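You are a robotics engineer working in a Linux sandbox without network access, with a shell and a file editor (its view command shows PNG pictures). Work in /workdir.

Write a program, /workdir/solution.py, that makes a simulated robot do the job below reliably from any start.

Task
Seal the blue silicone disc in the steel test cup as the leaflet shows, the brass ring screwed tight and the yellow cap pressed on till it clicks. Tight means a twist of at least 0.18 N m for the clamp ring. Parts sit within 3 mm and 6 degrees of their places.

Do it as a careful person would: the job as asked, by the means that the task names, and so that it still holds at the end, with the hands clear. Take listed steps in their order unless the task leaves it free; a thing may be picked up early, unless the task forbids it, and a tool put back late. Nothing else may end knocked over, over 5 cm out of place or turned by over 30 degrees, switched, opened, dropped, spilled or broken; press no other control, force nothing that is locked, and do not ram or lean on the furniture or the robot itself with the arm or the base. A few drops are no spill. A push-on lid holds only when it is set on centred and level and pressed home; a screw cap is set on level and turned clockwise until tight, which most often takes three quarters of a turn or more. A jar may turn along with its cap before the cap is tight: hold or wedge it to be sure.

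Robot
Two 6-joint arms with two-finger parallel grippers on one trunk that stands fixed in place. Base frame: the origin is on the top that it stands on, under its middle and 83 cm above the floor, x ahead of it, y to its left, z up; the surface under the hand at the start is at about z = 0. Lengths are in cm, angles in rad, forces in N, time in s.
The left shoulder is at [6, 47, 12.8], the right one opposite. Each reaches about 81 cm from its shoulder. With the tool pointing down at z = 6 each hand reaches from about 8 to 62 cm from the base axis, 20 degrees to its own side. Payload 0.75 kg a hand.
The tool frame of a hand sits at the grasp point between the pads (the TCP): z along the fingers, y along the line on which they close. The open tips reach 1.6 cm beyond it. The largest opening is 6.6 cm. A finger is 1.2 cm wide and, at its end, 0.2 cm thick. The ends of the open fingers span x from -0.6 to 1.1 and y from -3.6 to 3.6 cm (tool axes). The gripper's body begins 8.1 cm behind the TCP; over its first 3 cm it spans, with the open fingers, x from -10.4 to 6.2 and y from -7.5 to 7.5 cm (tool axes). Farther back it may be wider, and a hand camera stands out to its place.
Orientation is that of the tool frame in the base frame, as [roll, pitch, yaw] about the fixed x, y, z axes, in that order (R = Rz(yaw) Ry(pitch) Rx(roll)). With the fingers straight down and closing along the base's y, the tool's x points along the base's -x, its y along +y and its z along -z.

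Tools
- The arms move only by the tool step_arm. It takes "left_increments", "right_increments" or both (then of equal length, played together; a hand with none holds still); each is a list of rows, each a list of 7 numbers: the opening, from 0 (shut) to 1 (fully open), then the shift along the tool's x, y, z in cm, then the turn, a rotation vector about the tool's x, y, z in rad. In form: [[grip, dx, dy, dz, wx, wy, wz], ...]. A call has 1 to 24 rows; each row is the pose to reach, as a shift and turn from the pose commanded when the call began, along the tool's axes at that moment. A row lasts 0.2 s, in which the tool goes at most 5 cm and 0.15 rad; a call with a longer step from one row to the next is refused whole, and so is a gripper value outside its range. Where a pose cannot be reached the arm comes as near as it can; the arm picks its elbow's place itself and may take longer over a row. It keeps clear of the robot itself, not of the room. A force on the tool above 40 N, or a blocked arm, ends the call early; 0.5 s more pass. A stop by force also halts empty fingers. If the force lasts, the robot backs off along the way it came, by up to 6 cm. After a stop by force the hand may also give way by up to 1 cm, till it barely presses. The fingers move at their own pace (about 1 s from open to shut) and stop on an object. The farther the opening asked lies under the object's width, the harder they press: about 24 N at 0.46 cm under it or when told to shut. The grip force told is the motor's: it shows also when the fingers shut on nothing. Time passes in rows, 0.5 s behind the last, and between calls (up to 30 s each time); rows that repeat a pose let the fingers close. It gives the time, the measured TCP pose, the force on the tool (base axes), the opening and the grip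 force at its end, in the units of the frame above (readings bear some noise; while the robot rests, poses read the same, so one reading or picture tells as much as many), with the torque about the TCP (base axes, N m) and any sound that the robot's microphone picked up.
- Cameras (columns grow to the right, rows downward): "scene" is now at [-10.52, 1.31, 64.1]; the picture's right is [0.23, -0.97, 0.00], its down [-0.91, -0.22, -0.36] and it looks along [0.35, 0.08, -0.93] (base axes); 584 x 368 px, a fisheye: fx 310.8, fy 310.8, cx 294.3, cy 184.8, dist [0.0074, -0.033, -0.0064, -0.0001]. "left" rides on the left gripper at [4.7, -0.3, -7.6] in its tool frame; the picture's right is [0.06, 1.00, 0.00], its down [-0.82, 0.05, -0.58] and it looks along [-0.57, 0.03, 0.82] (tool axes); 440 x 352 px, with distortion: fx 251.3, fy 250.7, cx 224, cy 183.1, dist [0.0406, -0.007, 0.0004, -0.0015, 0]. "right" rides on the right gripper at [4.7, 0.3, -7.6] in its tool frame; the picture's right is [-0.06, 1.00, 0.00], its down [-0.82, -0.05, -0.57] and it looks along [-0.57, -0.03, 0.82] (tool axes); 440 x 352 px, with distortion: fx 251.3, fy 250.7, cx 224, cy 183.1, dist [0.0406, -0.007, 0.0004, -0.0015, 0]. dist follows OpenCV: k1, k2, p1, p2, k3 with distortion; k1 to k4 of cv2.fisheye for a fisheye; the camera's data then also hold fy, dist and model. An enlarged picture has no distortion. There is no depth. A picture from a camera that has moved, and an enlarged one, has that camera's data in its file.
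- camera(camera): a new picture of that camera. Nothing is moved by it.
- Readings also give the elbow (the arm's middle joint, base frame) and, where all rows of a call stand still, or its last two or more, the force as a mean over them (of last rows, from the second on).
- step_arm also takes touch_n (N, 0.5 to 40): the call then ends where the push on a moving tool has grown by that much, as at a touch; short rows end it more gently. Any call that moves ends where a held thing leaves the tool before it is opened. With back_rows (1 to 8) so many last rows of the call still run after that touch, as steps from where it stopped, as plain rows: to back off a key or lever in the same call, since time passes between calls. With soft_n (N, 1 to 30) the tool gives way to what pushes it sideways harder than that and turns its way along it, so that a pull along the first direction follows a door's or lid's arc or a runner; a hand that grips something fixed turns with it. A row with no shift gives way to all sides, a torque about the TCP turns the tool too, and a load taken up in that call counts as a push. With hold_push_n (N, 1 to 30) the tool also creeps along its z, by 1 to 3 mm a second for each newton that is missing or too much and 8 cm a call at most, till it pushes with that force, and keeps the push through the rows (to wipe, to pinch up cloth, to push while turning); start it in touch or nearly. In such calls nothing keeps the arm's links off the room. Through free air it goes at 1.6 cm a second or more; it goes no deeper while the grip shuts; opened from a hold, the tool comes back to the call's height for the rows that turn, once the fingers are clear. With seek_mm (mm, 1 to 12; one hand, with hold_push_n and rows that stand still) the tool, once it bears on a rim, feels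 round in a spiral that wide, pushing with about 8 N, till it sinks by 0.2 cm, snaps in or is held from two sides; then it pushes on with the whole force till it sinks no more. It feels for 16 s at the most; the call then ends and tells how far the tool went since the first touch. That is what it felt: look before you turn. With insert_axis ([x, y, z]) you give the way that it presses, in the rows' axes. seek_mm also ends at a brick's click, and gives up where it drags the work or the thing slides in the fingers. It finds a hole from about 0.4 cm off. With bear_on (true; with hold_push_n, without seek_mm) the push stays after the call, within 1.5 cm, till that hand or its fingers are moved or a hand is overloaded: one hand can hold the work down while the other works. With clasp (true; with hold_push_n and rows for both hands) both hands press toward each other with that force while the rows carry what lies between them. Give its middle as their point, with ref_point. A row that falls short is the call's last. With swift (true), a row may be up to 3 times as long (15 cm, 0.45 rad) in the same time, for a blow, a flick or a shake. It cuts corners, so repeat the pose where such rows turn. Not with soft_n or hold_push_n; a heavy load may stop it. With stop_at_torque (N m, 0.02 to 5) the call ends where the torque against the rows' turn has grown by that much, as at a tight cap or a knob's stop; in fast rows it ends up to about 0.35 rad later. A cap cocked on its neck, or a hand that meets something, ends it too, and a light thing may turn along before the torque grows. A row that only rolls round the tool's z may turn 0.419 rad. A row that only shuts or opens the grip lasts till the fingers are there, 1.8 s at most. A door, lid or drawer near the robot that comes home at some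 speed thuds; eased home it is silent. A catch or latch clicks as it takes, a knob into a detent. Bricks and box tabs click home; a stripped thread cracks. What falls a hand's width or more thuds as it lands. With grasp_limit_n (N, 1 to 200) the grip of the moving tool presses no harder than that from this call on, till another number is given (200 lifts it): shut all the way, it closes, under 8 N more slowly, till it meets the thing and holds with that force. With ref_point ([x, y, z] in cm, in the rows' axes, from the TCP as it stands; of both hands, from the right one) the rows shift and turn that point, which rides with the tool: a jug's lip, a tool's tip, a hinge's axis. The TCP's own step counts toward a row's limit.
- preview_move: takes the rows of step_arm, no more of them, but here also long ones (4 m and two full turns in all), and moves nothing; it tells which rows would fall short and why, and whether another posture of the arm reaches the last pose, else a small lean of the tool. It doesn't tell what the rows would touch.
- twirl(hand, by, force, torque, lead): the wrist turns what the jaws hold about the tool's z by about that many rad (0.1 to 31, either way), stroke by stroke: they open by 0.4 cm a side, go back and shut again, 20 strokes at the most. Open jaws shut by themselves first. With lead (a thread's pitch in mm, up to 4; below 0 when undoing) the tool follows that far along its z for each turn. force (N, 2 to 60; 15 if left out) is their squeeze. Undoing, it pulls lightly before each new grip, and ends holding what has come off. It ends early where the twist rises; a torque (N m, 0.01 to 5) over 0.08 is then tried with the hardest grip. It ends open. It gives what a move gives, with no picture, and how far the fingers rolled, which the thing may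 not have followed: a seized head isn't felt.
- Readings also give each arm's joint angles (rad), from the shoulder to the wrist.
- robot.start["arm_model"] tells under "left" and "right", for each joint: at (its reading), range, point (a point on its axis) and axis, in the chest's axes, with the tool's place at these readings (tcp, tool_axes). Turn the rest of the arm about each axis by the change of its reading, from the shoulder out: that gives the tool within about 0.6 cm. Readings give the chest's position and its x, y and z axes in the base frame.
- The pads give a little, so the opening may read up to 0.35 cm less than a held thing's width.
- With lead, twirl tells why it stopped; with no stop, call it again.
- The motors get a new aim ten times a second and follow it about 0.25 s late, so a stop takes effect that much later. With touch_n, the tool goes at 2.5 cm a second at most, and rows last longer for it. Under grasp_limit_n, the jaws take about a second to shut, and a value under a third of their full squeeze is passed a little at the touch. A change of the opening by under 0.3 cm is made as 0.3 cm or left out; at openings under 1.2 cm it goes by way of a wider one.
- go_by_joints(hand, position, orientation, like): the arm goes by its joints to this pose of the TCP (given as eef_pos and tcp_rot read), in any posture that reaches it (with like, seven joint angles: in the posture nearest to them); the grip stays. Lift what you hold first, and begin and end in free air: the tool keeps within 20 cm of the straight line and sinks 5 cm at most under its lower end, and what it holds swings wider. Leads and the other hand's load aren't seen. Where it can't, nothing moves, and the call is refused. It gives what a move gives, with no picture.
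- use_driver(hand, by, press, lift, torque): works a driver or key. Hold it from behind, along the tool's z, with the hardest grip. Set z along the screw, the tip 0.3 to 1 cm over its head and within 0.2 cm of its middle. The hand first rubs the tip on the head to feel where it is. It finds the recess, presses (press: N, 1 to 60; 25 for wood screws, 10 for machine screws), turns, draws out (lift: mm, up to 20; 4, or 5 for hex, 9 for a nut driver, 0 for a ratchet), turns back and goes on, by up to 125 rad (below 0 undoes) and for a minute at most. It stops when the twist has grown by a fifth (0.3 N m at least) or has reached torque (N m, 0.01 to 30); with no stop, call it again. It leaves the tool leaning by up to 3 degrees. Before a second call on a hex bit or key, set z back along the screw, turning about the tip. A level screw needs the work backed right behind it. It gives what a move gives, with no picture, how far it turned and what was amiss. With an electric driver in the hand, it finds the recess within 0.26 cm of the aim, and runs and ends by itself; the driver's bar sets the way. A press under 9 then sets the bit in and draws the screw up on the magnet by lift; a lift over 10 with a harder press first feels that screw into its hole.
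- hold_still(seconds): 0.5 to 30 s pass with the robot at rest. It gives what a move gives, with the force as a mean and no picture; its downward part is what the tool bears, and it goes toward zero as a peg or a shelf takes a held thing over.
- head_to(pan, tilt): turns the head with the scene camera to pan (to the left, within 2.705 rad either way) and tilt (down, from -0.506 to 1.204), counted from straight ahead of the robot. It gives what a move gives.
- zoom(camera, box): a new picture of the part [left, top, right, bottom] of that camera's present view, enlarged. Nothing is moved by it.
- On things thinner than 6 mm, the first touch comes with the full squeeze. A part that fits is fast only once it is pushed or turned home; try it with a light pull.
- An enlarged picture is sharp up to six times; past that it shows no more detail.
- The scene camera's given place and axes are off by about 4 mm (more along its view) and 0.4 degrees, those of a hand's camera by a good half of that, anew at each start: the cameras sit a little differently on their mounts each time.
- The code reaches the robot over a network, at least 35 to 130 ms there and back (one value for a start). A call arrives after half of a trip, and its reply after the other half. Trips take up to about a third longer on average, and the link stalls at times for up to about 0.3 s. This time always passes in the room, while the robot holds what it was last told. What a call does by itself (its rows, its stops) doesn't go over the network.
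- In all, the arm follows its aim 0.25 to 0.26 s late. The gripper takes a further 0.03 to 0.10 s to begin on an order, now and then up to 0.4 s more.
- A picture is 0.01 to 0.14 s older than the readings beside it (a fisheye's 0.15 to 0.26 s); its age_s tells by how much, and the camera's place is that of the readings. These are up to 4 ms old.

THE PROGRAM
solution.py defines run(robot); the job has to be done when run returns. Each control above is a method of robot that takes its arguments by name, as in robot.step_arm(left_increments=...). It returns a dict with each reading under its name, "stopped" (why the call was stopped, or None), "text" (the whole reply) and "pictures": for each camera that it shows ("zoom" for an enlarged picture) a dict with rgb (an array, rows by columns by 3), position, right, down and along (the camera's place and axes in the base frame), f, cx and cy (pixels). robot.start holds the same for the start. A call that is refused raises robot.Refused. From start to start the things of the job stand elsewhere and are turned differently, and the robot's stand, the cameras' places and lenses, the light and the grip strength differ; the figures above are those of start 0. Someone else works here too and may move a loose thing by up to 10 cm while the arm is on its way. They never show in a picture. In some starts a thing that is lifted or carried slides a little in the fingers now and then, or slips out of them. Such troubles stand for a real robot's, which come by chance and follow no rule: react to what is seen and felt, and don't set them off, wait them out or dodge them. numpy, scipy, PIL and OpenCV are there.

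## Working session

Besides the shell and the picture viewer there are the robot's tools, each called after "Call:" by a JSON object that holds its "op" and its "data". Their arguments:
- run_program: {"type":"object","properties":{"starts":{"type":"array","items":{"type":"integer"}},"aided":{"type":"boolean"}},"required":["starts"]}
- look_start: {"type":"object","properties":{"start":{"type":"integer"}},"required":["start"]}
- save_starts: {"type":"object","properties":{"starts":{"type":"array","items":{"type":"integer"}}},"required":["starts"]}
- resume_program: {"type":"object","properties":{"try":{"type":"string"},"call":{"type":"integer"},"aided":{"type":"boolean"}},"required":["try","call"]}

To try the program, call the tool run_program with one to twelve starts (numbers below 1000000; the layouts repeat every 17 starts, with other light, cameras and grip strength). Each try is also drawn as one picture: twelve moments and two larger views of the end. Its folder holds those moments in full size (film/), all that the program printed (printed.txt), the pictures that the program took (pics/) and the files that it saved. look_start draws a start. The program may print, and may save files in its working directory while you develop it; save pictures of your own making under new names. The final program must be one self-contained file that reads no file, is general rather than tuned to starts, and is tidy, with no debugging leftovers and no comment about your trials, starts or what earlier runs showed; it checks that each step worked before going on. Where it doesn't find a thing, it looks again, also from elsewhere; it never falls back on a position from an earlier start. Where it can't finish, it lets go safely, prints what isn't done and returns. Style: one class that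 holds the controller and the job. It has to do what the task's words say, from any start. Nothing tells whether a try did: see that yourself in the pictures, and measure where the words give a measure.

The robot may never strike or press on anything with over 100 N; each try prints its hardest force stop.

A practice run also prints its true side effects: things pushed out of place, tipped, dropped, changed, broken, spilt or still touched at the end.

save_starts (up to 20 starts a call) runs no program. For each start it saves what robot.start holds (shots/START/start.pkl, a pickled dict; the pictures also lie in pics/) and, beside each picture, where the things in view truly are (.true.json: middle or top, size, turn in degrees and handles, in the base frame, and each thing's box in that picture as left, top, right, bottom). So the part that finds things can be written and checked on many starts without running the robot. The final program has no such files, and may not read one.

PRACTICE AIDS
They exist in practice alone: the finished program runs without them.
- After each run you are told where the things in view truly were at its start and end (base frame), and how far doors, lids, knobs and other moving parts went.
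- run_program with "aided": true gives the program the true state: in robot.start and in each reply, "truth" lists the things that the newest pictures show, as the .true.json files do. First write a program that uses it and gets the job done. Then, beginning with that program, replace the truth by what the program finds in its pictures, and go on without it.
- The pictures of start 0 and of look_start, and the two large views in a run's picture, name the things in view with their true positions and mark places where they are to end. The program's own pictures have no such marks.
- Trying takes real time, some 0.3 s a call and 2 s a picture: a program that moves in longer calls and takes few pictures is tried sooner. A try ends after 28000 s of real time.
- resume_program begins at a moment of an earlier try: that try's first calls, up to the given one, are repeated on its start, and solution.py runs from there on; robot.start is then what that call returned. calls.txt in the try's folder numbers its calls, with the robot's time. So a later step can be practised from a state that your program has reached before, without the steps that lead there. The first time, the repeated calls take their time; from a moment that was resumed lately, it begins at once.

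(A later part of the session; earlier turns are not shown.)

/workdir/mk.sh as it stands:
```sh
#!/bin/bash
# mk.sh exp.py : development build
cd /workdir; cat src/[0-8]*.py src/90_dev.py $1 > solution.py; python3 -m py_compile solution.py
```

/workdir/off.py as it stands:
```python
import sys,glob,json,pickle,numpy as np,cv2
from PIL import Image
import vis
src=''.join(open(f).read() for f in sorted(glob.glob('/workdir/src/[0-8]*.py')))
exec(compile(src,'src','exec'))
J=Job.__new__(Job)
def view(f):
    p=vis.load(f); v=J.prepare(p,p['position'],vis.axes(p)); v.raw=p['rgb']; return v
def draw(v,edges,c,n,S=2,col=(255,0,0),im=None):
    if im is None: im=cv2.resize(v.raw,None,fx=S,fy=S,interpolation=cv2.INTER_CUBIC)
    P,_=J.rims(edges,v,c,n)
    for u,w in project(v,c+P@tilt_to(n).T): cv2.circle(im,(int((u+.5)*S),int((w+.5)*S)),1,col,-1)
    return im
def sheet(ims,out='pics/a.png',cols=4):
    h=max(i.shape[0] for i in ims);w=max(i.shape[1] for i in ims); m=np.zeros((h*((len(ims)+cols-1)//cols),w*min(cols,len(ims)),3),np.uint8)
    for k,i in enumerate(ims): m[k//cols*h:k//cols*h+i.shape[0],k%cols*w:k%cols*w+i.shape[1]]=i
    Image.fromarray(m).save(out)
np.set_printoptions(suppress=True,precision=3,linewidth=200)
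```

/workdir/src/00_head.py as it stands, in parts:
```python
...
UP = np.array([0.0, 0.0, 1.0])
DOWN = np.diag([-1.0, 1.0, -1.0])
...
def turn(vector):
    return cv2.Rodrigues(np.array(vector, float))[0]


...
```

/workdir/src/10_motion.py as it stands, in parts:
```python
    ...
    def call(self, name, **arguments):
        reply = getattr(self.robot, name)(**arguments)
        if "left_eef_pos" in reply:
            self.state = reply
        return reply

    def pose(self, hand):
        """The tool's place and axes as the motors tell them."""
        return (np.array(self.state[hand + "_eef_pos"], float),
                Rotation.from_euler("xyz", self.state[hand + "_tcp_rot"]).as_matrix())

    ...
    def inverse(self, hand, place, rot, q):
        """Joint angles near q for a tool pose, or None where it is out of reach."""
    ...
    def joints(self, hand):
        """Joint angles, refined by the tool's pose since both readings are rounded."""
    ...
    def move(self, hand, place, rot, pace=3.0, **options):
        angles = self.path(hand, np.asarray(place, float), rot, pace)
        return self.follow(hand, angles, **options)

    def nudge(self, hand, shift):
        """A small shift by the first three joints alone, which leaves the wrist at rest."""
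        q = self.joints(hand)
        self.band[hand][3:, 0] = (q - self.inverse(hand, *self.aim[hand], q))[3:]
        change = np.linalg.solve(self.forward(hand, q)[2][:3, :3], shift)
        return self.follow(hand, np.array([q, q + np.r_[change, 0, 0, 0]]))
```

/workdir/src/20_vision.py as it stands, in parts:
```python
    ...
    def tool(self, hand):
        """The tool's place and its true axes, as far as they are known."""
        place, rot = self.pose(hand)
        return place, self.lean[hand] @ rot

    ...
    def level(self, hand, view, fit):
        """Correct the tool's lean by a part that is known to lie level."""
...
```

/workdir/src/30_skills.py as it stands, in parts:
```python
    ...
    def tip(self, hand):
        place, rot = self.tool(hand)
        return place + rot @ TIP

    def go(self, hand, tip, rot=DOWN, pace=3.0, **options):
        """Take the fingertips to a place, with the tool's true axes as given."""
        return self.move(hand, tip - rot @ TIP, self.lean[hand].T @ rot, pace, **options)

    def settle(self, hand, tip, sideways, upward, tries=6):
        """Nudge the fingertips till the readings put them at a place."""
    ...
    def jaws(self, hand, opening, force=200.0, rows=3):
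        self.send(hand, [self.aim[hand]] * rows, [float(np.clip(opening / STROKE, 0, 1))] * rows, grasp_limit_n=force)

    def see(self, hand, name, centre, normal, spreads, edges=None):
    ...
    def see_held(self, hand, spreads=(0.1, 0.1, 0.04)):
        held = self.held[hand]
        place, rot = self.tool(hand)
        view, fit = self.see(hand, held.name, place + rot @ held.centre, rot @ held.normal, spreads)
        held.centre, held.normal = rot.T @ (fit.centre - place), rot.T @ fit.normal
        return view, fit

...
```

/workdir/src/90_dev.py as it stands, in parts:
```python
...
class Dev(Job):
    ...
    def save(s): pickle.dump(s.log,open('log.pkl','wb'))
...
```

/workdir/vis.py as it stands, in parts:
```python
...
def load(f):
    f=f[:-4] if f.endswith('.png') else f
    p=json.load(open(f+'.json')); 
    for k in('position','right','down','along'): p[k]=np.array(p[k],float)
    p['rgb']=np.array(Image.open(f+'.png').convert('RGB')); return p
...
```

View /workdir/pics/a.png

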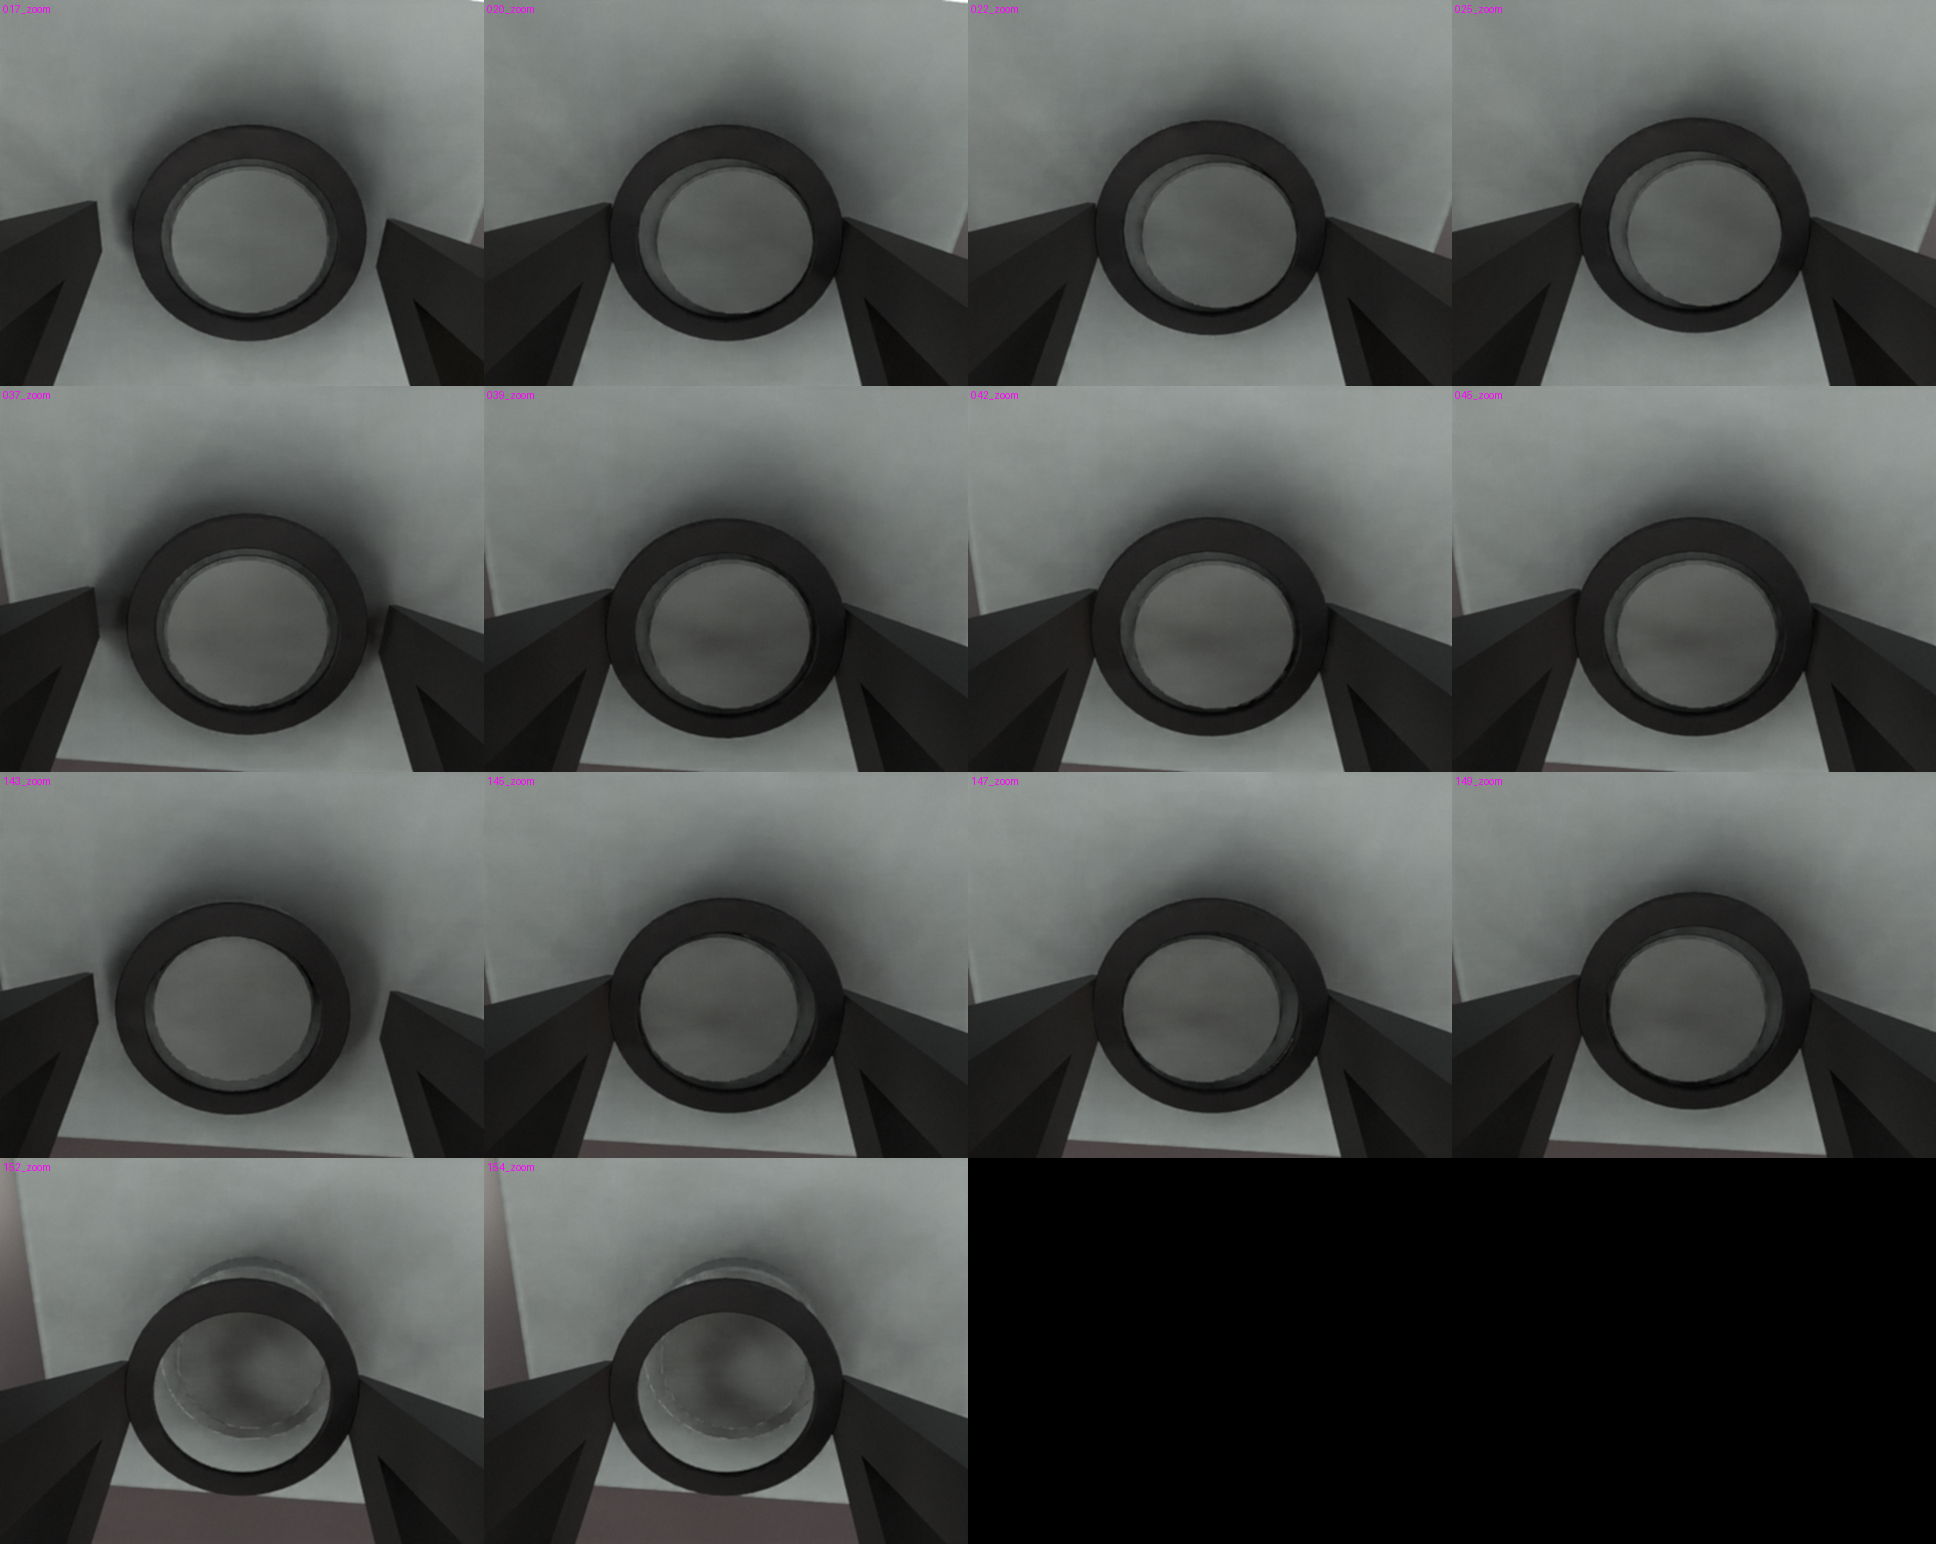

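```bash
cd /workdir && python3 - <<'E'
import pickle
L=pickle.load(open('runs/017_start13/log.pkl','rb'))
for e in L:
    if e['n'] in (31,33,35,55,57,59,76,78,80,118,120,122,124):
        print(e['n'],e['name'],{k:v for k,v in e['kw'].items() if 'incr' not in k}, e['r']['left_opening'],e['r']['left_finger_force'])
for e in L:
    if e['n'] in (31,59): print(e['r']['text'])
E
cat > p3.py <<'E'
def run(robot):
    j=Dev(robot)
    j.call('head_to',pan=0,tilt=1.2)
    j.move('right',[22,-36,25],DOWN); j.move('left',[22,34,25],DOWN)
    T=j.call('camera',camera='scene')['truth']
    top=lambda n,k=0:[np.r_[t['centre'][:2],t['foot_top_z'][1]] for t in T if t['name']==n][k]
    h='left'; cup=top('desiccant capsule')
    j.go(h,cup+4*UP)
    v,f=j.see(h,'capsule',cup,UP,(.8,.4,.05)); j.level(h,v,f); off=f.centre-cup
    for k,w,force,depth,dx in((0,3.8,1,.5,0),(1,0,1,.5,0),(0,3.8,1.5,.5,0),(1,3.9,1,.7,0),(0,3.8,1,.35,0),(1,3.8,2,.5,0)):
        print('---',w,force,depth,dx)
        name='gasket'; g=top('flat gasket',k)+off
        j.grip[h]=.8; j.go(h,g+2*UP); v,f=j.see(h,name,g,UP,(.5,.3,.015))
        if f.quality<.6: continue
        goal=f.centre-depth*UP+[dx,0,0]
        j.go(h,goal,pace=.7); j.settle(h,goal,.08,.08,4); v,f=j.see(h,name,f.centre,UP,(.2,.1,.015))
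        j.jaws(h,w,force,8); p,R=j.tool(h); t0=j.tip(h)
        j.held[h]=SimpleNamespace(name=name,centre=R.T@(f.centre-p)*[1,0,1],normal=R.T@f.normal)
        print('shut',j.state['left_opening'],j.state['left_finger_force']); j.see_held(h)
        for up in(1.2,0):
            if up: j.nudge(h,t0+up*UP-j.tip(h))
            else: j.call('hold_still',seconds=8)
            print('lift',j.tip(h)-t0,j.state['left_opening'],j.state['left_finger_force']); v,f=j.see_held(h,(.15,.2,.05))
            if j.state['left_opening']<w+.1 or j.state['left_opening']<3.8: break
        else:
            d=j.held[h].centre[2]-1.6; t1=t0+(.1+d+depth)*UP; j.go(h,t1,pace=.7); j.settle(h,t1,.08,.15,3)
        j.jaws(h,5.4); j.held[h]=None; j.go(h,t0+4*UP)
    j.save()
E
./mk.sh p3.py
```

```text
31 step_arm {'grasp_limit_n': 200} 4.08 31.2
33 step_arm {} 4.15 1.5
35 hold_still {'seconds': 3} 4.17 3.2
55 step_arm {'grasp_limit_n': 200} 4.02 30.7
57 step_arm {} 4.1 1.3
59 hold_still {'seconds': 3} 4.03 31.3
76 step_arm {'grasp_limit_n': 200} 4.16 3.7
78 step_arm {} 4.08 32.5
80 hold_still {'seconds': 3} 4.08 32.4
118 step_arm {'grasp_limit_n': 200} 4.06 30.6
120 step_arm {} 4.06 31.2
122 hold_still {'seconds': 3} 4.12 0.5
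124 step_arm {} 4.12 1.0
time: 51.5
left_eef_pos: [30.55, 11.93, 2.54]
left_tcp_rot: [-3.119, 0.023, -3.14]
left_force: [0.5, -2.0, 1.8]
left_mean force: [0.02, 0.2, 0.85]
left_wrist_torque: [0.18, 0.08, -0.01]
left_opening: 4.08
left_finger_force: 31.2
left_joint angles: [0.962, 0.384, 0.0, 1.745, -0.005, 0.981, 0.967]
left_elbow: [15.61, 33.2, 38.41]
right_eef_pos: [21.78, -36.17, 24.96]
right_tcp_rot: [3.13, 0.005, 3.141]
right_force: [-0.6, -0.2, 0.4]
right_mean force: [-0.95, 0.07, -0.33]
right_wrist_torque: [-0.03, 0.0, -0.06]
right_opening: 6.6
right_finger_force: 0.1
right_joint angles: [0.595, -0.559, 0.0, 2.012, 0.007, 1.679, 0.595]
right_elbow: [-3.0, -53.1, 41.4]
left joints allow a turn about the tool's z of: [4.014, -2.094]
chest position: [-0.0, 0.0, 12.79]
chest axes: [[1.0, 0.0, 0.0], [0.0, 1.0, 0.0], [0.0, 0.0, 1.0]]
head pan, tilt: [-0.002, 1.201]
stopped in row 5 (left hand): the held thing left the tool; the commanded pose is now the measured one
time: 94.8
left_eef_pos: [24.04, 20.29, 3.1]
left_tcp_rot: [-3.112, 0.026, 3.136]
left_force: [-0.5, 0.5, -1.1]
left_mean force: [-0.63, 2.03, -1.31]
left_wrist_torque: [-0.04, 0.03, -0.07]
left_opening: 4.03
left_finger_force: 31.3
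left_joint angles: [0.979, 0.082, 0.0, 2.182, -0.005, 0.84, 0.976]
left_elbow: [10.7, 40.0, 42.2]
right_eef_pos: [21.78, -36.16, 24.95]
right_tcp_rot: [3.13, 0.005, 3.141]
right_force: [-0.5, 0.5, 0.5]
right_mean force: [-0.34, 0.09, -0.01]
right_wrist_torque: [0.02, -0.01, 0.0]
right_opening: 6.6
right_finger_force: 0.0
right_joint angles: [0.593, -0.559, 0.0, 2.012, 0.007, 1.679, 0.593]
right_elbow: [-3.0, -53.1, 41.4]
chest position: [-0.0, 0.0, 12.79]
chest axes: [[1.0, 0.0, 0.0], [0.0, 1.0, 0.0], [0.0, 0.0, 1.0]]
head pan, tilt: [-0.002, 1.201]
```

Call:
{"op": "run_program", "data": {"starts": [13], "aided": true}}

```text
start 13: the program ran to its end; ended at 159 s after 88 calls; force stops 0; side effects: none; picture: runs/018_start13/film.png
truly, at the start (base frame, cm): test cup middle [20.8, 0.0, 2.2], turned 59.0 degrees; desiccant capsule middle [31.0, 20.4, 1.8], turned -94.0 degrees; flat gasket middle [23.5, 21.0, 1.7], turned -94.0 degrees; silicone disc middle [23.0, 13.0, 1.7], turned -94.0 degrees; flat gasket middle [30.4, 12.4, 1.7], turned -94.0 degrees; slip ring middle [23.5, -14.0, 2.0], turned -95.0 degrees; clamp ring middle [28.9, -32.0, 1.2], turned -61.0 degrees; dust cap middle [9.1, -29.7, 0.6], turned -138.0 degrees; parts board middle [26.1, -18.3, 0.9], turned -95.0 degrees; parts board middle [26.2, 16.7, 0.9], turned -94.0 degrees; table sign middle [54.0, 28.0, 5.5], turned -174.0 degrees; sealed pad case middle [32.2, -42.5, 1.6], turned -86.0 degrees; sealed button tin middle [23.5, -42.5, 1.7], turned -97.0 degrees; parts board middle [27.0, -42.5, 0.4], turned -90.0 degrees; leaflet middle [70.4, -8.0, 13.3], turned -103.0 degrees
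truly, at the end (base frame, cm): test cup middle [20.8, 0.0, 2.2], turned 59.0 degrees; desiccant capsule middle [31.1, 20.2, 1.8], turned -95.0 degrees; flat gasket middle [23.6, 20.9, 1.7], turned -97.0 degrees; silicone disc middle [22.9, 12.8, 1.7], turned -95.0 degrees; flat gasket middle [30.7, 11.9, 1.7], turned -75.0 degrees; slip ring middle [23.5, -14.0, 2.0], turned -95.0 degrees; clamp ring middle [28.9, -32.0, 1.2], turned -61.0 degrees; dust cap middle [9.1, -29.7, 0.6], turned -138.0 degrees; parts board middle [26.3, 16.6, 0.9], turned -95.0 degrees; sealed button tin middle [23.5, -42.5, 1.7], turned -97.0 degrees; parts board middle [27.0, -42.5, 0.4], turned -90.0 degrees; sealed pad case middle [32.2, -42.5, 1.6], turned -86.0 degrees; table sign middle [54.0, 28.0, 5.5], turned -174.0 degrees; parts board middle [26.1, -18.3, 0.9], turned -95.0 degrees; sixth island drawer middle [8.2, -16.0, -17.1], slid to 0.0 (shut 0.0, open 36.0); leaflet middle [70.4, -8.0, 13.3], turned -103.0 degrees
truly, parts that move: sixth island drawer slides from 0 (shut) to 360 (open) mm: 0 at the start, 0 to 0 on the way, 0 at the end
lt [0.1  0.08] q 0.91 seen 1.00 at [29.97 12.    1.62]
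30 58s gasket in tool-TIP [-0.04  0.14 -0.57] tilt [ 0.42 -0.09] q 0.81 seen 1.00 at [30.   12.01  1.66]
shut 4.19 2.3
32 61s gasket in tool-TIP [ 0.    0.01 -0.54] tilt [ 0.05 -0.29] q 0.84 seen 0.83 at [29.97 11.99  1.66]
lift [-0.05 -0.03  1.15] 4.16 1.3
34 63s gasket in tool-TIP [-0.03  0.02 -0.36] tilt [-1.21  1.37] q 0.89 seen 0.83 at [29.94 11.97  2.63]
lift [-0.03 -0.13  1.26] 4.16 1.0
36 72s gasket in tool-TIP [-0.03  0.02 -0.34] tilt [-1.61  1.51] q 0.87 seen 0.83 at [29.97 11.87  2.72]
--- 3.8 1.5 0.5 0
44 86s gasket in tool-TIP [ 0.08 -0.04  2.09] tilt [0.07 0.23] q 0.92 seen 1.00 at [23.   20.61  1.63]
50 95s gasket in tool-TIP [ 0.07 -0.02 -0.59] tilt [ 0.18 -0.02] q 0.80 seen 1.00 at [23.02 20.61  1.64]
shut 4.17 2.9
52 99s gasket in tool-TIP [-0.01  0.01 -0.57] tilt [-0.05 -0.08] q 0.87 seen 0.82 at [23.01 20.64  1.66]
53 STOPPED stopped in row 5 (left hand): the held thing left the tool; the commanded pose is now the measured one
lift [ 0.04 -0.05  1.31] 3.61 0.0
54 100s gasket in tool-TIP [ 0.19 -0.03 -0.4 ] tilt [-3.04  1.4 ] q 0.30 seen 0.80 at [22.85 20.56  2.8 ]
--- 3.9 1 0.7 0
58 107s gasket in tool-TIP [0.01 0.01 1.68] tilt [0.05 0.07] q 0.85 seen 1.00 at [29.86 12.02  1.63]
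64 116s gasket in tool-TIP [ 0.24  0.33 -0.54] tilt [ 0.3  -0.04] q 0.81 seen 0.96 at [29.87 12.03  1.67]
shut 4.19 1.7
66 120s gasket in tool-TIP [ 0.04 -0.   -0.53] tilt [ 0.39 -0.71] q 0.78 seen 0.83 at [29.99 11.68  1.65]
67 STOPPED stopped in row 5 (left hand): the held thing left the tool; the commanded pose is now the measured one
lift [-0.01  0.03  1.01] 3.74 0.1
68 122s gasket in tool-TIP [-0.14 -0.23  0.06] tilt [5.38 2.46] q 0.34 seen 0.84 at [30.17 11.47  2.07]
--- 3.8 1 0.35 0
72 128s gasket in tool-TIP [ 0.1  -0.18  2.32] tilt [0.13 0.12] q 0.97 seen 1.00 at [23.16 20.38  1.66]
74 131s gasket in tool-TIP [ 0.02 -0.   -0.41] tilt [ 0.45 -0.06] q 0.86 seen 1.00 at [23.15 20.39  1.66]
shut 4.19 0.7
76 134s gasket in tool-TIP [ 0.04  0.01 -0.34] tilt [ 0.42 -0.05] q 0.85 seen 0.83 at [23.18 20.39  1.66]
lift [ 0.07 -0.19  1.1 ] 4.19 1.2
78 136s gasket in tool-TIP [ 0.05  0.01 -0.34] tilt [-0.95  1.86] q 0.73 seen 0.83 at [23.24 20.22  2.76]
lift [ 0.1  -0.19  1.13] 4.19 1.0
80 146s gasket in tool-TIP [ 0.05  0.01 -0.33] tilt [-1.03  1.82] q 0.72 seen 0.83 at [23.27 20.22  2.78]
--- 3.8 2 0.5 0
88 159s gasket in tool-TIP [-0.21 -0.61  1.76] tilt [ 0.12 -0.19] q 0.54 seen 1.00 at [30.25 11.49  1.7 ]
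```

```bash
cd /workdir && cat runs/018_start13/printed.txt | cut -c1-150
```

```text
  calibrate (np.float64(1.0), array([ 0.2 ,  0.01, -0.17]))
6 14s capsule in tool-TIP [ 0.22 -0.2   3.87] tilt [-1.22  1.54] q 0.83 seen 1.00 at [30.73 19.87  2.56]
--- 3.8 1 0.5 0
8 17s gasket in tool-TIP [0.34 0.15 2.27] tilt [0.16 0.09] q 0.95 seen 1.00 at [23.01 20.49  1.64]
14 27s gasket in tool-TIP [-0.04  0.02 -0.65] tilt [ 0.27 -0.14] q 0.79 seen 1.00 at [23.04 20.54  1.67]
shut 4.17 3.1
16 30s gasket in tool-TIP [-0.02  0.01 -0.65] tilt [0.17 0.45] q 0.85 seen 0.82 at [23.06 20.53  1.69]
lift [ 0.01 -0.07  0.95] 4.1 1.1
18 32s gasket in tool-TIP [-0.06  0.02 -0.19] tilt [-1.9  1.5] q 0.96 seen 0.83 at [23.11 20.47  2.18]
lift [ 0.14 -0.08  1.03] 3.61 0.1
20 42s gasket in tool-TIP [0.17 0.2  0.4 ] tilt [0.4 0.4] q 0.92 seen 0.85 at [23.02 20.63  1.66]
--- 0 1 0.5 0
24 48s gasket in tool-TIP [ 0.16 -0.14  1.99] tilt [0.1  0.08] q 0.91 seen 1.00 at [29.97 12.    1.62]
30 58s gasket in tool-TIP [-0.04  0.14 -0.57] tilt [ 0.42 -0.09] q 0.81 seen 1.00 at [30.   12.01  1.66]
shut 4.19 2.3
32 61s gasket in tool-TIP [ 0.    0.01 -0.54] tilt [ 0.05 -0.29] q 0.84 seen 0.83 at [29.97 11.99  1.66]
lift [-0.05 -0.03  1.15] 4.16 1.3
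34 63s gasket in tool-TIP [-0.03  0.02 -0.36] tilt [-1.21  1.37] q 0.89 seen 0.83 at [29.94 11.97  2.63]
lift [-0.03 -0.13  1.26] 4.16 1.0
36 72s gasket in tool-TIP [-0.03  0.02 -0.34] tilt [-1.61  1.51] q 0.87 seen 0.83 at [29.97 11.87  2.72]
--- 3.8 1.5 0.5 0
44 86s gasket in tool-TIP [ 0.08 -0.04  2.09] tilt [0.07 0.23] q 0.92 seen 1.00 at [23.   20.61  1.63]
50 95s gasket in tool-TIP [ 0.07 -0.02 -0.59] tilt [ 0.18 -0.02] q 0.80 seen 1.00 at [23.02 20.61  1.64]
shut 4.17 2.9
52 99s gasket in tool-TIP [-0.01  0.01 -0.57] tilt [-0.05 -0.08] q 0.87 seen 0.82 at [23.01 20.64  1.66]
53 STOPPED stopped in row 5 (left hand): the held thing left the tool; the commanded pose is now the measured one
lift [ 0.04 -0.05  1.31] 3.61 0.0
54 100s gasket in tool-TIP [ 0.19 -0.03 -0.4 ] tilt [-3.04  1.4 ] q 0.30 seen 0.80 at [22.85 20.56  2.8 ]
--- 3.9 1 0.7 0
58 107s gasket in tool-TIP [0.01 0.01 1.68] tilt [0.05 0.07] q 0.85 seen 1.00 at [29.86 12.02  1.63]
64 116s gasket in tool-TIP [ 0.24  0.33 -0.54] tilt [ 0.3  -0.04] q 0.81 seen 0.96 at [29.87 12.03  1.67]
shut 4.19 1.7
66 120s gasket in tool-TIP [ 0.04 -0.   -0.53] tilt [ 0.39 -0.71] q 0.78 seen 0.83 at [29.99 11.68  1.65]
67 STOPPED stopped in row 5 (left hand): the held thing left the tool; the commanded pose is now the measured one
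lift [-0.01  0.03  1.01] 3.74 0.1
68 122s gasket in tool-TIP [-0.14 -0.23  0.06] tilt [5.38 2.46] q 0.34 seen 0.84 at [30.17 11.47  2.07]
--- 3.8 1 0.35 0
72 128s gasket in tool-TIP [ 0.1  -0.18  2.32] tilt [0.13 0.12] q 0.97 seen 1.00 at [23.16 20.38  1.66]
74 131s gasket in tool-TIP [ 0.02 -0.   -0.41] tilt [ 0.45 -0.06] q 0.86 seen 1.00 at [23.15 20.39  1.66]
shut 4.19 0.7
76 134s gasket in tool-TIP [ 0.04  0.01 -0.34] tilt [ 0.42 -0.05] q 0.85 seen 0.83 at [23.18 20.39  1.66]
lift [ 0.07 -0.19  1.1 ] 4.19 1.2
78 136s gasket in tool-TIP [ 0.05  0.01 -0.34] tilt [-0.95  1.86] q 0.73 seen 0.83 at [23.24 20.22  2.76]
lift [ 0.1  -0.19  1.13] 4.19 1.0
80 146s gasket in tool-TIP [ 0.05  0.01 -0.33] tilt [-1.03  1.82] q 0.72 seen 0.83 at [23.27 20.22  2.78]
--- 3.8 2 0.5 0
88 159s gasket in tool-TIP [-0.21 -0.61  1.76] tilt [ 0.12 -0.19] q 0.54 seen 1.00 at [30.25 11.49  1.7 ]
```

```bash
cd /workdir && cat n1.py; python3 n1.py 018_start13 left 8 66 2>&1 | head -80
```

```text
from off import *
L=pickle.load(open(sys.argv[1]+'/log.pkl','rb')); h=sys.argv[2]; a,b=int(sys.argv[3]),int(sys.argv[4])
np.set_printoptions(precision=1,linewidth=200,formatter={'float':lambda v:f'{v:6.1f}'})
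J.model=L[0]['r']['arm_model']; J.chest=np.array(L[0]['r']['chest position'],float)
q0=None
for l in L:
    if 'left_eef_pos' not in l['r']: continue
    J.state=l['r']; q=J.joints(h)
    rows=l['kw'].get(h+'_increments')
    if rows and a<=l['n']<=b and len(rows)>3:
        p,R=l['cmd'][h]
        A=[J.inverse(h,p+R@np.array(r[1:4]),R@turn(r[4:]),q) for r in (rows[-3],rows[-1])]
        print(l['n'],len(rows),'dq',(q-q0)*1e3,'lead-rest',(A[0]-A[1])*1e3,'want',(A[1]-R0+ (R0-q0))[:3]*1e3,'lag',(q-A[0])[:4]*1e3)
    if rows:
        p,R=l['cmd'][h]; r=rows[-1]; R0=J.inverse(h,p+R@np.array(r[1:4]),R@turn(r[4:]),q)
    q0=q
Traceback (most recent call last):
  File "/workdir/n1.py", line 2, in <module>
    L=pickle.load(open(sys.argv[1]+'/log.pkl','rb')); h=sys.argv[2]; a,b=int(sys.argv[3]),int(sys.argv[4])
                  ~~~~^^^^^^^^^^^^^^^^^^^^^^^^^^^^^
FileNotFoundError: [Errno 2] No such file or directory: '018_start13/log.pkl'
```

```bash
cd /workdir && cat > n1.py <<'E'
from off import *
L=pickle.load(open(sys.argv[1]+'/log.pkl','rb')); h=sys.argv[2]; a,b=int(sys.argv[3]),int(sys.argv[4])
np.set_printoptions(precision=1,linewidth=220,formatter={'float':lambda v:f'{v:5.1f}'})
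J.model=L[0]['r']['arm_model']; J.chest=np.array(L[0]['r']['chest position'],float)
q0=None
for l in L:
    if 'left_eef_pos' not in l['r']: continue
    J.state=l['r']; q=J.joints(h)
    rows=l['kw'].get(h+'_increments')
    if rows and a<=l['n']<=b and len(rows)>3:
        p,R=l['cmd'][h]
        A=[J.inverse(h,p+R@np.array(r[1:4]),R@turn(r[4:]),q) for r in (rows[-3],rows[-1])]
        print('%3d %2d'%(l['n'],len(rows)),'dq',np.clip((q-q0)*1e3,-99,99),'lead-rest',(A[0]-A[1])[:3]*1e3,'drest',np.clip((A[1]-R0)*1e3,-99,99),'lag',(q-A[0])*1e3)
    if rows:
        p,R=l['cmd'][h]; r=rows[-1]; R0=J.inverse(h,p+R@np.array(r[1:4]),R@turn(r[4:]),q)
    q0=q
E
python3 n1.py runs/018_start13 left 7 88 2>&1 | head -80
```

```text
  7  9 dq [ 99.0 -99.0  99.0 -13.1 -99.0  99.0] lead-rest [  4.2  -9.4  10.0] drest [ 99.0 -99.0  99.0  -3.5 -99.0  99.0] lag [ -1.9   4.5 -15.1   1.0   8.3  -3.9]
  9 11 dq [  0.1  56.6  51.5   8.5 -95.2  -3.2] lead-rest [  3.9   9.2  15.2] drest [  1.0  55.5  38.4   8.4 -92.7  -0.1] lag [ -2.5 -13.0  -7.2  -7.8   6.4   2.1]
 10  5 dq [  0.3  -2.6 -15.0   3.9  -5.0   1.2] lead-rest [  3.9  -8.8 -14.4] drest [  0.8  -0.9  -5.4   0.0  -0.0  -0.0] lag [ -3.0   3.3  12.8   0.2  -4.3  -1.0]
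 11  5 dq [ -1.3   0.2  15.3  -2.9   1.2   5.0] lead-rest [ -4.0  -8.3  10.6] drest [ -1.6  -2.6   8.2  -0.0   0.0   0.0] lag [  5.3   5.5  -5.0  -2.7  -3.0   4.0]
 12  5 dq [ -0.1  -1.7  -6.8   0.9   0.2  -0.4] lead-rest [  4.0  -8.7  -9.7] drest [  1.4   0.4  -2.9   0.0  -0.0  -0.0] lag [ -4.3   4.0  11.4  -1.8  -2.9   3.6]
 13  5 dq [  0.1   5.5   0.8   1.8   1.3  -3.0] lead-rest [  4.4   8.6   9.1] drest [  0.1  -0.0   1.2  -0.0   0.0   0.0] lag [ -4.7  -7.8  -7.8   0.0  -1.6   0.6]
 15  8 dq [ -0.2  -0.4  -0.4  -1.8  -0.2   0.5] lead-rest [  0.0   0.0   0.0] drest [ -0.0   0.0  -0.0   0.0  -0.0  -0.0] lag [ -0.5   0.4   1.0  -1.8  -1.8   1.1]
 17  5 dq [ -0.1 -37.4   9.6   1.9  -1.4  -2.0] lead-rest [  0.0  -6.9   9.5] drest [ -0.8 -44.1  10.7   0.0  -0.0  -0.0] lag [  0.2  14.0  -9.6   0.1  -3.2  -0.9]
 22  6 dq [  0.4 -52.5 -56.5   3.7  99.0  -3.3] lead-rest [  4.6  -8.6  -9.8] drest [  0.6 -43.8 -66.9  -0.8  99.0  -2.5] lag [ -5.0   4.5  18.2  -3.3 -10.8  -1.8]
 23 10 dq [-26.5  99.0 -99.0  -7.9  92.5 -17.7] lead-rest [ -4.7   8.0 -10.7] drest [-25.8  99.0 -99.0  -1.3  87.2 -27.2] lag [  3.6 -11.3  16.7  -1.4  -7.0  10.8]
 25 10 dq [  2.1  45.8  24.3   9.3 -74.7 -13.8] lead-rest [  4.6   8.0  10.6] drest [  1.9  39.8  31.4   5.4 -73.4  -4.8] lag [ -5.4  -5.3 -11.7  -5.1   5.7   2.2]
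 26  5 dq [ -3.3  -3.9  13.6   0.8   3.1  -0.2] lead-rest [ -4.5  -7.6  13.7] drest [ -1.4  -5.0   4.6   0.0  -0.0  -0.0] lag [  1.8  11.4  -5.7  -0.8   1.9  -1.6]
 27  5 dq [  0.2   0.2 -15.3  -0.2  -8.0  -0.0] lead-rest [  3.8  -8.8 -12.4] drest [  0.4   0.5  -5.1   0.0  -0.0  -0.0] lag [ -6.7  12.3  10.1  -1.0  -6.0  -1.7]
 28  5 dq [  2.6  -0.2   8.8  -1.8   7.5   2.9] lead-rest [  4.1  -9.0   9.7] drest [  0.6  -4.5   9.8  -0.0   0.0   0.0] lag [ -5.1  16.8 -13.0  -2.8   1.5   1.3]
 29  5 dq [  0.2  -0.3  -1.7   3.0  -4.5  -0.7] lead-rest [ -3.9  -9.8 -10.9] drest [  0.2   1.6  -3.9   0.0  -0.0  -0.0] lag [  3.0  15.8   9.8   0.2  -3.1   0.5]
 31  8 dq [  0.8  -1.7   1.6  -6.5   2.2   2.7] lead-rest [  0.0   0.0   0.0] drest [  0.0   0.0  -0.0  -0.0   0.0   0.0] lag [ -0.0   4.3   0.5  -6.3  -0.9   3.2]
 33  5 dq [  0.3 -32.2   7.9   2.8   3.1   0.2] lead-rest [  0.0 -10.0  10.8] drest [  1.3 -35.0  10.9   0.0  -0.0  -0.0] lag [ -1.0  17.1 -13.2  -3.5   2.2   3.4]
 37  7 dq [ -3.8  22.2  -7.3  -1.0   9.3   0.3] lead-rest [ -4.1  10.2 -11.1] drest [ -0.7  28.8 -12.2   1.5   8.5   4.1] lag [  0.9 -10.8  11.3  -3.8  -3.4  -3.1]
 38  5 dq [  2.3  10.9  -3.7   3.2  -2.5   3.4] lead-rest [  3.8  12.4 -11.5] drest [  1.0   5.3  -3.6   0.0  -0.0  -0.0] lag [ -5.8  -7.5  11.6  -2.7   0.6   3.2]
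 39  5 dq [ -0.7  -7.5   7.4   0.3  -5.0  -1.5] lead-rest [ -3.7 -12.0  11.6] drest [ -1.6  -1.8   1.1   0.0  -0.0  -0.0] lag [  2.5  11.3  -5.3  -2.4  -4.4   1.7]
 40  5 dq [ -0.2   0.1  -0.9   0.3  -0.0  -0.2] lead-rest [ -3.9  10.7  -9.7] drest [ -0.6  -0.2   0.6  -0.0   0.0   0.0] lag [  3.3 -11.0  14.5  -2.1  -4.5   1.6]
 42  6 dq [  1.0 -51.0 -58.6  -5.4  99.0   3.8] lead-rest [  4.1 -11.2 -10.2] drest [  1.2 -55.8 -52.4  -3.8  99.0   1.3] lag [ -5.1  15.2   3.9  -0.8   1.8  -0.6]
 43 10 dq [ 21.9 -99.0  99.0  -1.2 -99.0  21.4] lead-rest [  4.1 -11.5   9.3] drest [ 21.0 -99.0  99.0  -0.7 -99.0  20.5] lag [ -4.1   3.6  -5.2  -1.4   1.1   0.6]
 45 10 dq [  0.8  66.7  27.5   2.8 -77.8  -0.9] lead-rest [  4.0  10.9   8.8] drest [  2.3  63.0  26.6   0.3 -80.2   2.4] lag [ -5.5 -15.1  -3.8  -1.0   2.8  -2.6]
 46  5 dq [  0.2  -3.2  -6.4   1.2   2.3   0.7] lead-rest [ -0.0  -9.6  -8.7] drest [ -0.0  -0.4  -2.6   0.0  -0.0  -0.0] lag [ -1.3   2.6   9.9   0.2   1.9   2.3]
 47  5 dq [  0.2   7.1   2.1   1.6  -4.4  -0.4] lead-rest [ -4.1   9.0   7.0] drest [ -0.7   1.4   0.7  -0.0   0.0   0.0] lag [  3.7 -10.3  -4.3   1.8  -2.5   1.9]
 48  5 dq [ -0.3  -3.0   2.1  -4.8  -2.3   0.8] lead-rest [ -4.5  -7.6   7.1] drest [ -1.2  -3.6   2.5   0.0  -0.0  -0.0] lag [  5.0   6.8  -4.8  -3.0  -4.8   2.7]
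 49  5 dq [  0.3  -0.7  -0.2  -3.1   0.9  -0.8] lead-rest [  4.8  -8.5   7.2] drest [  1.9  -2.6   1.8  -0.0  -0.0   0.0] lag [ -5.9   9.6  -6.9  -6.1  -3.9   1.9]
 51  8 dq [ -0.5  -1.7   0.7   5.2   1.9   0.1] lead-rest [  0.0   0.0   0.0] drest [ -0.0  -0.0   0.0   0.0   0.0  -0.0] lag [ -1.6  -0.6   1.1  -0.9  -2.0   2.0]
 53  5 dq [  0.8 -49.5  10.2  -2.0   3.1  -0.5] lead-rest [ -0.0  -9.2   7.6] drest [ -0.9 -46.0  11.3  -0.0  -0.0   0.0] lag [  0.1   5.1  -7.6  -2.9   1.1   1.6]
 56  6 dq [  2.4 -37.6 -58.8  -2.1  99.0   4.6] lead-rest [  5.1  -9.2  -7.6] drest [  0.5 -36.6 -65.3  -0.3  99.0   2.4] lag [ -4.2   7.5  15.3   0.5  -5.7  -0.5]
 57 10 dq [-24.5  99.0 -99.0   2.1  83.9 -26.4] lead-rest [ -5.1   9.2  -7.6] drest [-27.2  99.0 -99.0   1.9  84.7 -28.1] lag [  8.7  -5.3  16.3  -3.5  -6.5   9.9]
 59 10 dq [ -2.6  35.9  25.2   3.7 -73.5  -3.3] lead-rest [  0.0   8.8   7.6] drest [  0.5  35.5  35.1  -0.4 -75.9   1.8] lag [  0.6  -4.5  -8.9   4.8   2.7  -4.2]
 60  5 dq [ -1.0   0.6  13.8  -3.1   2.7  -0.6] lead-rest [  5.3  -0.0  11.9] drest [ -1.8   0.0   4.2   0.0  -0.0  -0.0] lag [ -3.9   4.9  -3.5  -0.4   2.0  -0.1]
 61  5 dq [ -0.1  -1.1  -5.2  -0.5  -9.6   0.5] lead-rest [  6.2   8.7 -10.8] drest [  2.6   1.6  -4.8  -0.0  -0.0   0.0] lag [ -7.4  -6.6  18.8  -0.9  -7.6   0.3]
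 62  5 dq [  3.8  -3.0  11.2  -0.7   7.6   0.2] lead-rest [  7.0  -9.0  11.8] drest [  1.5  -3.1   5.9  -0.0   0.0   0.0] lag [ -6.0  11.2   1.6  -1.6  -0.0   0.5]
 63  5 dq [ -0.1   4.4 -20.9  -0.1  -4.6  -0.2] lead-rest [ -0.0   8.6 -10.1] drest [  0.3   3.9  -8.6   0.0  -0.0  -0.0] lag [  0.6  -5.8  11.1  -1.7  -4.6   0.4]
 65  8 dq [ -0.5  -0.0   0.8   5.0   0.0  -0.1] lead-rest [  0.0   0.0   0.0] drest [  0.0   0.0  -0.0  -0.0   0.0   0.0] lag [  0.1   2.8   1.9   3.3  -4.5   0.3]
 67  5 dq [ -0.6 -26.3   4.4   0.8   7.5  -0.1] lead-rest [ -0.0  -8.6   7.9] drest [ -0.8 -33.6   5.6   0.0  -0.0  -0.0] lag [  0.3  18.6  -7.3   4.0   3.0   0.2]
 70  6 dq [  9.1 -21.8 -62.3 -10.4  99.0  15.4] lead-rest [  6.9  -8.6  -7.9] drest [  2.5 -29.8 -66.1  -5.4  99.0   6.1] lag [  1.3  19.4  17.4   2.1 -16.9   3.0]
 71 10 dq [  4.9 -99.0  99.0   9.6 -99.0   1.6] lead-rest [  6.9  -8.6   7.9] drest [ 11.0 -99.0  99.0   4.1 -99.0   9.6] lag [ -4.8   6.6   1.1  -0.3  -6.4  -5.0]
 73 10 dq [ 10.1  71.7  20.8  -8.8 -77.5  14.5] lead-rest [  7.3   7.8   7.9] drest [  8.6  67.8  22.1  -5.3 -78.7  10.8] lag [ -3.7  -5.9  -0.2   3.5  -5.1  -1.8]
 75  8 dq [ -0.9  -0.3  -2.7  -0.4   3.5  -0.3] lead-rest [  0.0   0.0   0.0] drest [ -0.0   0.0   0.0   0.0  -0.0  -0.0] lag [  2.8   1.7   5.0  -0.4  -6.3   5.2]
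 77  5 dq [  0.5 -39.9   7.0   1.9  -2.0   0.2] lead-rest [  0.0  -6.5   8.0] drest [ -0.6 -44.8   8.6   0.0  -0.0  -0.0] lag [  3.9  13.0  -4.6   1.5  -8.3   5.4]
 81  7 dq [ -3.5  39.9 -10.5   1.5   0.8  -4.9] lead-rest [ -7.2   8.6  -8.4] drest [ -1.8  37.8  -7.0   3.6  -0.3  -4.5] lag [  8.7  -0.5   7.9  -3.0 -11.8  11.9]
 82  5 dq [  5.4  -1.7   1.5   1.5   0.3  -0.4] lead-rest [  6.3  -7.4   5.8] drest [  1.3  -2.7   3.3   0.0  -0.0  -0.0] lag [ -0.7  16.4  -8.2   0.6  -6.7   4.5]
 83  5 dq [ -5.0  -0.3  -0.1   1.6  -0.2  -2.0] lead-rest [ -5.1  -8.2   7.3] drest [ -2.2  -1.1   1.6   0.0   0.0  -0.0] lag [  7.9  18.0 -11.3   2.2  -6.9   2.5]
 84  5 dq [  0.1  -3.2   6.9   0.3  -0.9  -0.0] lead-rest [  0.0  -8.7   8.2] drest [ -0.4  -1.1   1.9  -0.0  -0.0   0.0] lag [  3.3  16.4  -7.1   2.5  -7.8   2.5]
 86  6 dq [  2.1 -90.9 -43.5   3.5  99.0  -1.1] lead-rest [  4.8  -8.6  -7.8] drest [  1.3 -80.1 -57.1  -2.3  99.0   2.2] lag [ -0.3   4.9  22.6   0.7 -13.2  -6.0]
 87 10 dq [-27.4  99.0 -99.0   1.9  77.2 -27.2] lead-rest [ -4.7   7.7  -9.7] drest [-24.8  99.0 -99.0   0.4  75.1 -23.4] lag [  6.6  -6.7  20.9   4.5 -11.2   4.2]
```

```bash
cd /workdir && cat > n2.py <<'E'
from off import *
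L=pickle.load(open(sys.argv[1]+'/log.pkl','rb')); h=sys.argv[2]; a,b=int(sys.argv[3]),int(sys.argv[4])
np.set_printoptions(precision=1,linewidth=220,formatter={'float':lambda v:f'{v:5.1f}'})
J.model=L[0]['r']['arm_model']; J.chest=np.array(L[0]['r']['chest position'],float)
q0=None
for l in L:
    if 'left_eef_pos' not in l['r'] or not a<=l['n']<=b: continue
    J.state=l['r']; q=J.joints(h); p=J.pose(h)[0]
    if q0 is None: q0=q; p0=p
    print('%3d %-10s %6.1f'%(l['n'],l['name'],l['r']['time']),(q-q0)*1e3,(p-p0)*10)
E
python3 n2.py runs/018_start13 right 2 60
```

```text
  2 step_arm      5.5 [  0.0   0.0   0.0   0.0   0.0   0.0] [  0.0   0.0   0.0]
  3 step_arm      9.5 [ -0.2   0.7  -1.4   0.6  -0.7  -0.1] [  0.3   0.3   0.3]
  5 step_arm     13.5 [ -0.9   0.6  -2.0   0.9  -1.0  -0.4] [  0.5   0.3   0.5]
  7 step_arm     17.3 [ -0.8   0.8  -2.4   0.9  -1.1  -0.4] [  0.6   0.4   0.6]
  9 step_arm     20.3 [ -0.7   0.5  -2.7   0.4  -1.6   0.2] [  0.7   0.4   0.7]
 10 step_arm     22.0 [ -0.7   0.5  -2.7   0.4  -1.6   0.2] [  0.7   0.4   0.7]
 11 step_arm     23.6 [ -0.8   0.6  -2.8   0.8  -1.7  -0.8] [  0.7   0.5   0.7]
 12 step_arm     25.2 [ -1.0   0.8  -2.9   0.7  -1.9  -0.9] [  0.8   0.5   0.7]
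 13 step_arm     26.9 [ -1.7   0.8  -3.2   1.3  -1.7  -1.2] [  0.8   0.5   0.8]
 15 step_arm     30.1 [ -1.7   0.8  -3.2   1.3  -1.7  -1.2] [  0.8   0.5   0.8]
 17 step_arm     32.1 [ -1.8   1.0  -3.3   1.2  -1.9  -1.3] [  0.9   0.5   0.8]
 19 hold_still   41.5 [ -2.2   0.6  -3.0   1.3  -2.8  -1.4] [  1.0   0.5   0.8]
 21 step_arm     43.6 [ -2.2   0.6  -3.0   1.3  -2.8  -1.4] [  1.0   0.5   0.8]
 22 step_arm     45.4 [ -2.0   0.7  -3.4   1.5  -2.7  -1.3] [  1.0   0.6   0.9]
 23 step_arm     48.1 [ -2.0   0.7  -3.4   1.5  -2.7  -1.3] [  1.0   0.6   0.9]
 25 step_arm     50.9 [ -2.0   0.7  -3.4   1.5  -2.7  -1.3] [  1.0   0.6   0.9]
 26 step_arm     52.6 [ -2.0   0.7  -3.4   1.5  -2.7  -1.3] [  1.0   0.6   0.9]
 27 step_arm     54.2 [ -2.0   0.7  -3.4   1.5  -2.7  -1.3] [  1.0   0.6   0.9]
 28 step_arm     55.9 [ -2.0   0.7  -3.4   1.5  -2.7  -1.3] [  1.0   0.6   0.9]
 29 step_arm     57.5 [ -2.0   0.7  -3.4   1.5  -2.7  -1.3] [  1.0   0.6   0.9]
 31 step_arm     60.7 [ -2.1   0.9  -3.5   1.3  -2.9  -1.4] [  1.1   0.6   0.9]
 33 step_arm     62.7 [ -2.1   0.9  -3.5   1.3  -2.9  -1.4] [  1.1   0.6   0.9]
 35 hold_still   72.0 [ -2.1   0.9  -3.5   1.3  -2.9  -1.4] [  1.1   0.6   0.9]
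 37 step_arm     74.7 [ -2.1   1.0  -3.2   1.3  -3.1  -1.4] [  1.1   0.6   0.8]
 38 step_arm     76.8 [ -2.1   1.0  -3.2   1.3  -3.1  -1.4] [  1.1   0.6   0.8]
 39 step_arm     78.5 [ -2.1   1.0  -3.2   1.3  -3.1  -1.4] [  1.1   0.6   0.8]
 40 step_arm     80.1 [ -2.1   1.0  -3.2   1.3  -3.1  -1.4] [  1.1   0.6   0.8]
 41 step_arm     81.5 [ -2.1   1.0  -3.2   1.3  -3.1  -1.4] [  1.1   0.6   0.8]
 42 step_arm     83.4 [ -2.1   1.0  -3.2   1.3  -3.1  -1.4] [  1.1   0.6   0.8]
 43 step_arm     86.0 [ -2.4   1.0  -3.2   1.6  -3.1  -2.6] [  1.1   0.6   0.8]
 45 step_arm     88.9 [ -2.4   1.0  -3.2   1.6  -3.1  -2.6] [  1.1   0.6   0.8]
 46 step_arm     90.5 [ -2.4   1.0  -3.2   1.6  -3.1  -2.6] [  1.1   0.6   0.8]
 47 step_arm     92.1 [ -2.4   1.0  -3.2   1.6  -3.1  -2.6] [  1.1   0.6   0.8]
 48 step_arm     93.8 [ -2.4   1.0  -3.2   1.6  -3.1  -2.6] [  1.1   0.6   0.8]
 49 step_arm     95.4 [ -2.4   1.0  -3.2   1.6  -3.1  -2.6] [  1.1   0.6   0.8]
 51 step_arm     98.7 [ -2.4   1.0  -3.2   1.6  -3.1  -2.6] [  1.1   0.6   0.8]
 53 step_arm    100.4 [ -2.4   1.0  -3.2   1.6  -3.1  -2.6] [  1.1   0.6   0.8]
 55 step_arm    102.5 [ -2.4   1.0  -3.2   1.6  -3.1  -2.6] [  1.1   0.6   0.8]
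 56 step_arm    104.4 [ -2.4   1.0  -3.2   1.6  -3.1  -2.6] [  1.1   0.6   0.8]
 57 step_arm    107.0 [ -2.4   1.0  -3.2   1.6  -3.1  -2.6] [  1.1   0.6   0.8]
 59 step_arm    109.9 [ -2.4   1.0  -3.2   1.6  -3.1  -2.6] [  1.1   0.6   0.8]
 60 step_arm    111.5 [ -2.4   1.0  -3.2   1.6  -3.1  -2.6] [  1.1   0.6   0.8]
```

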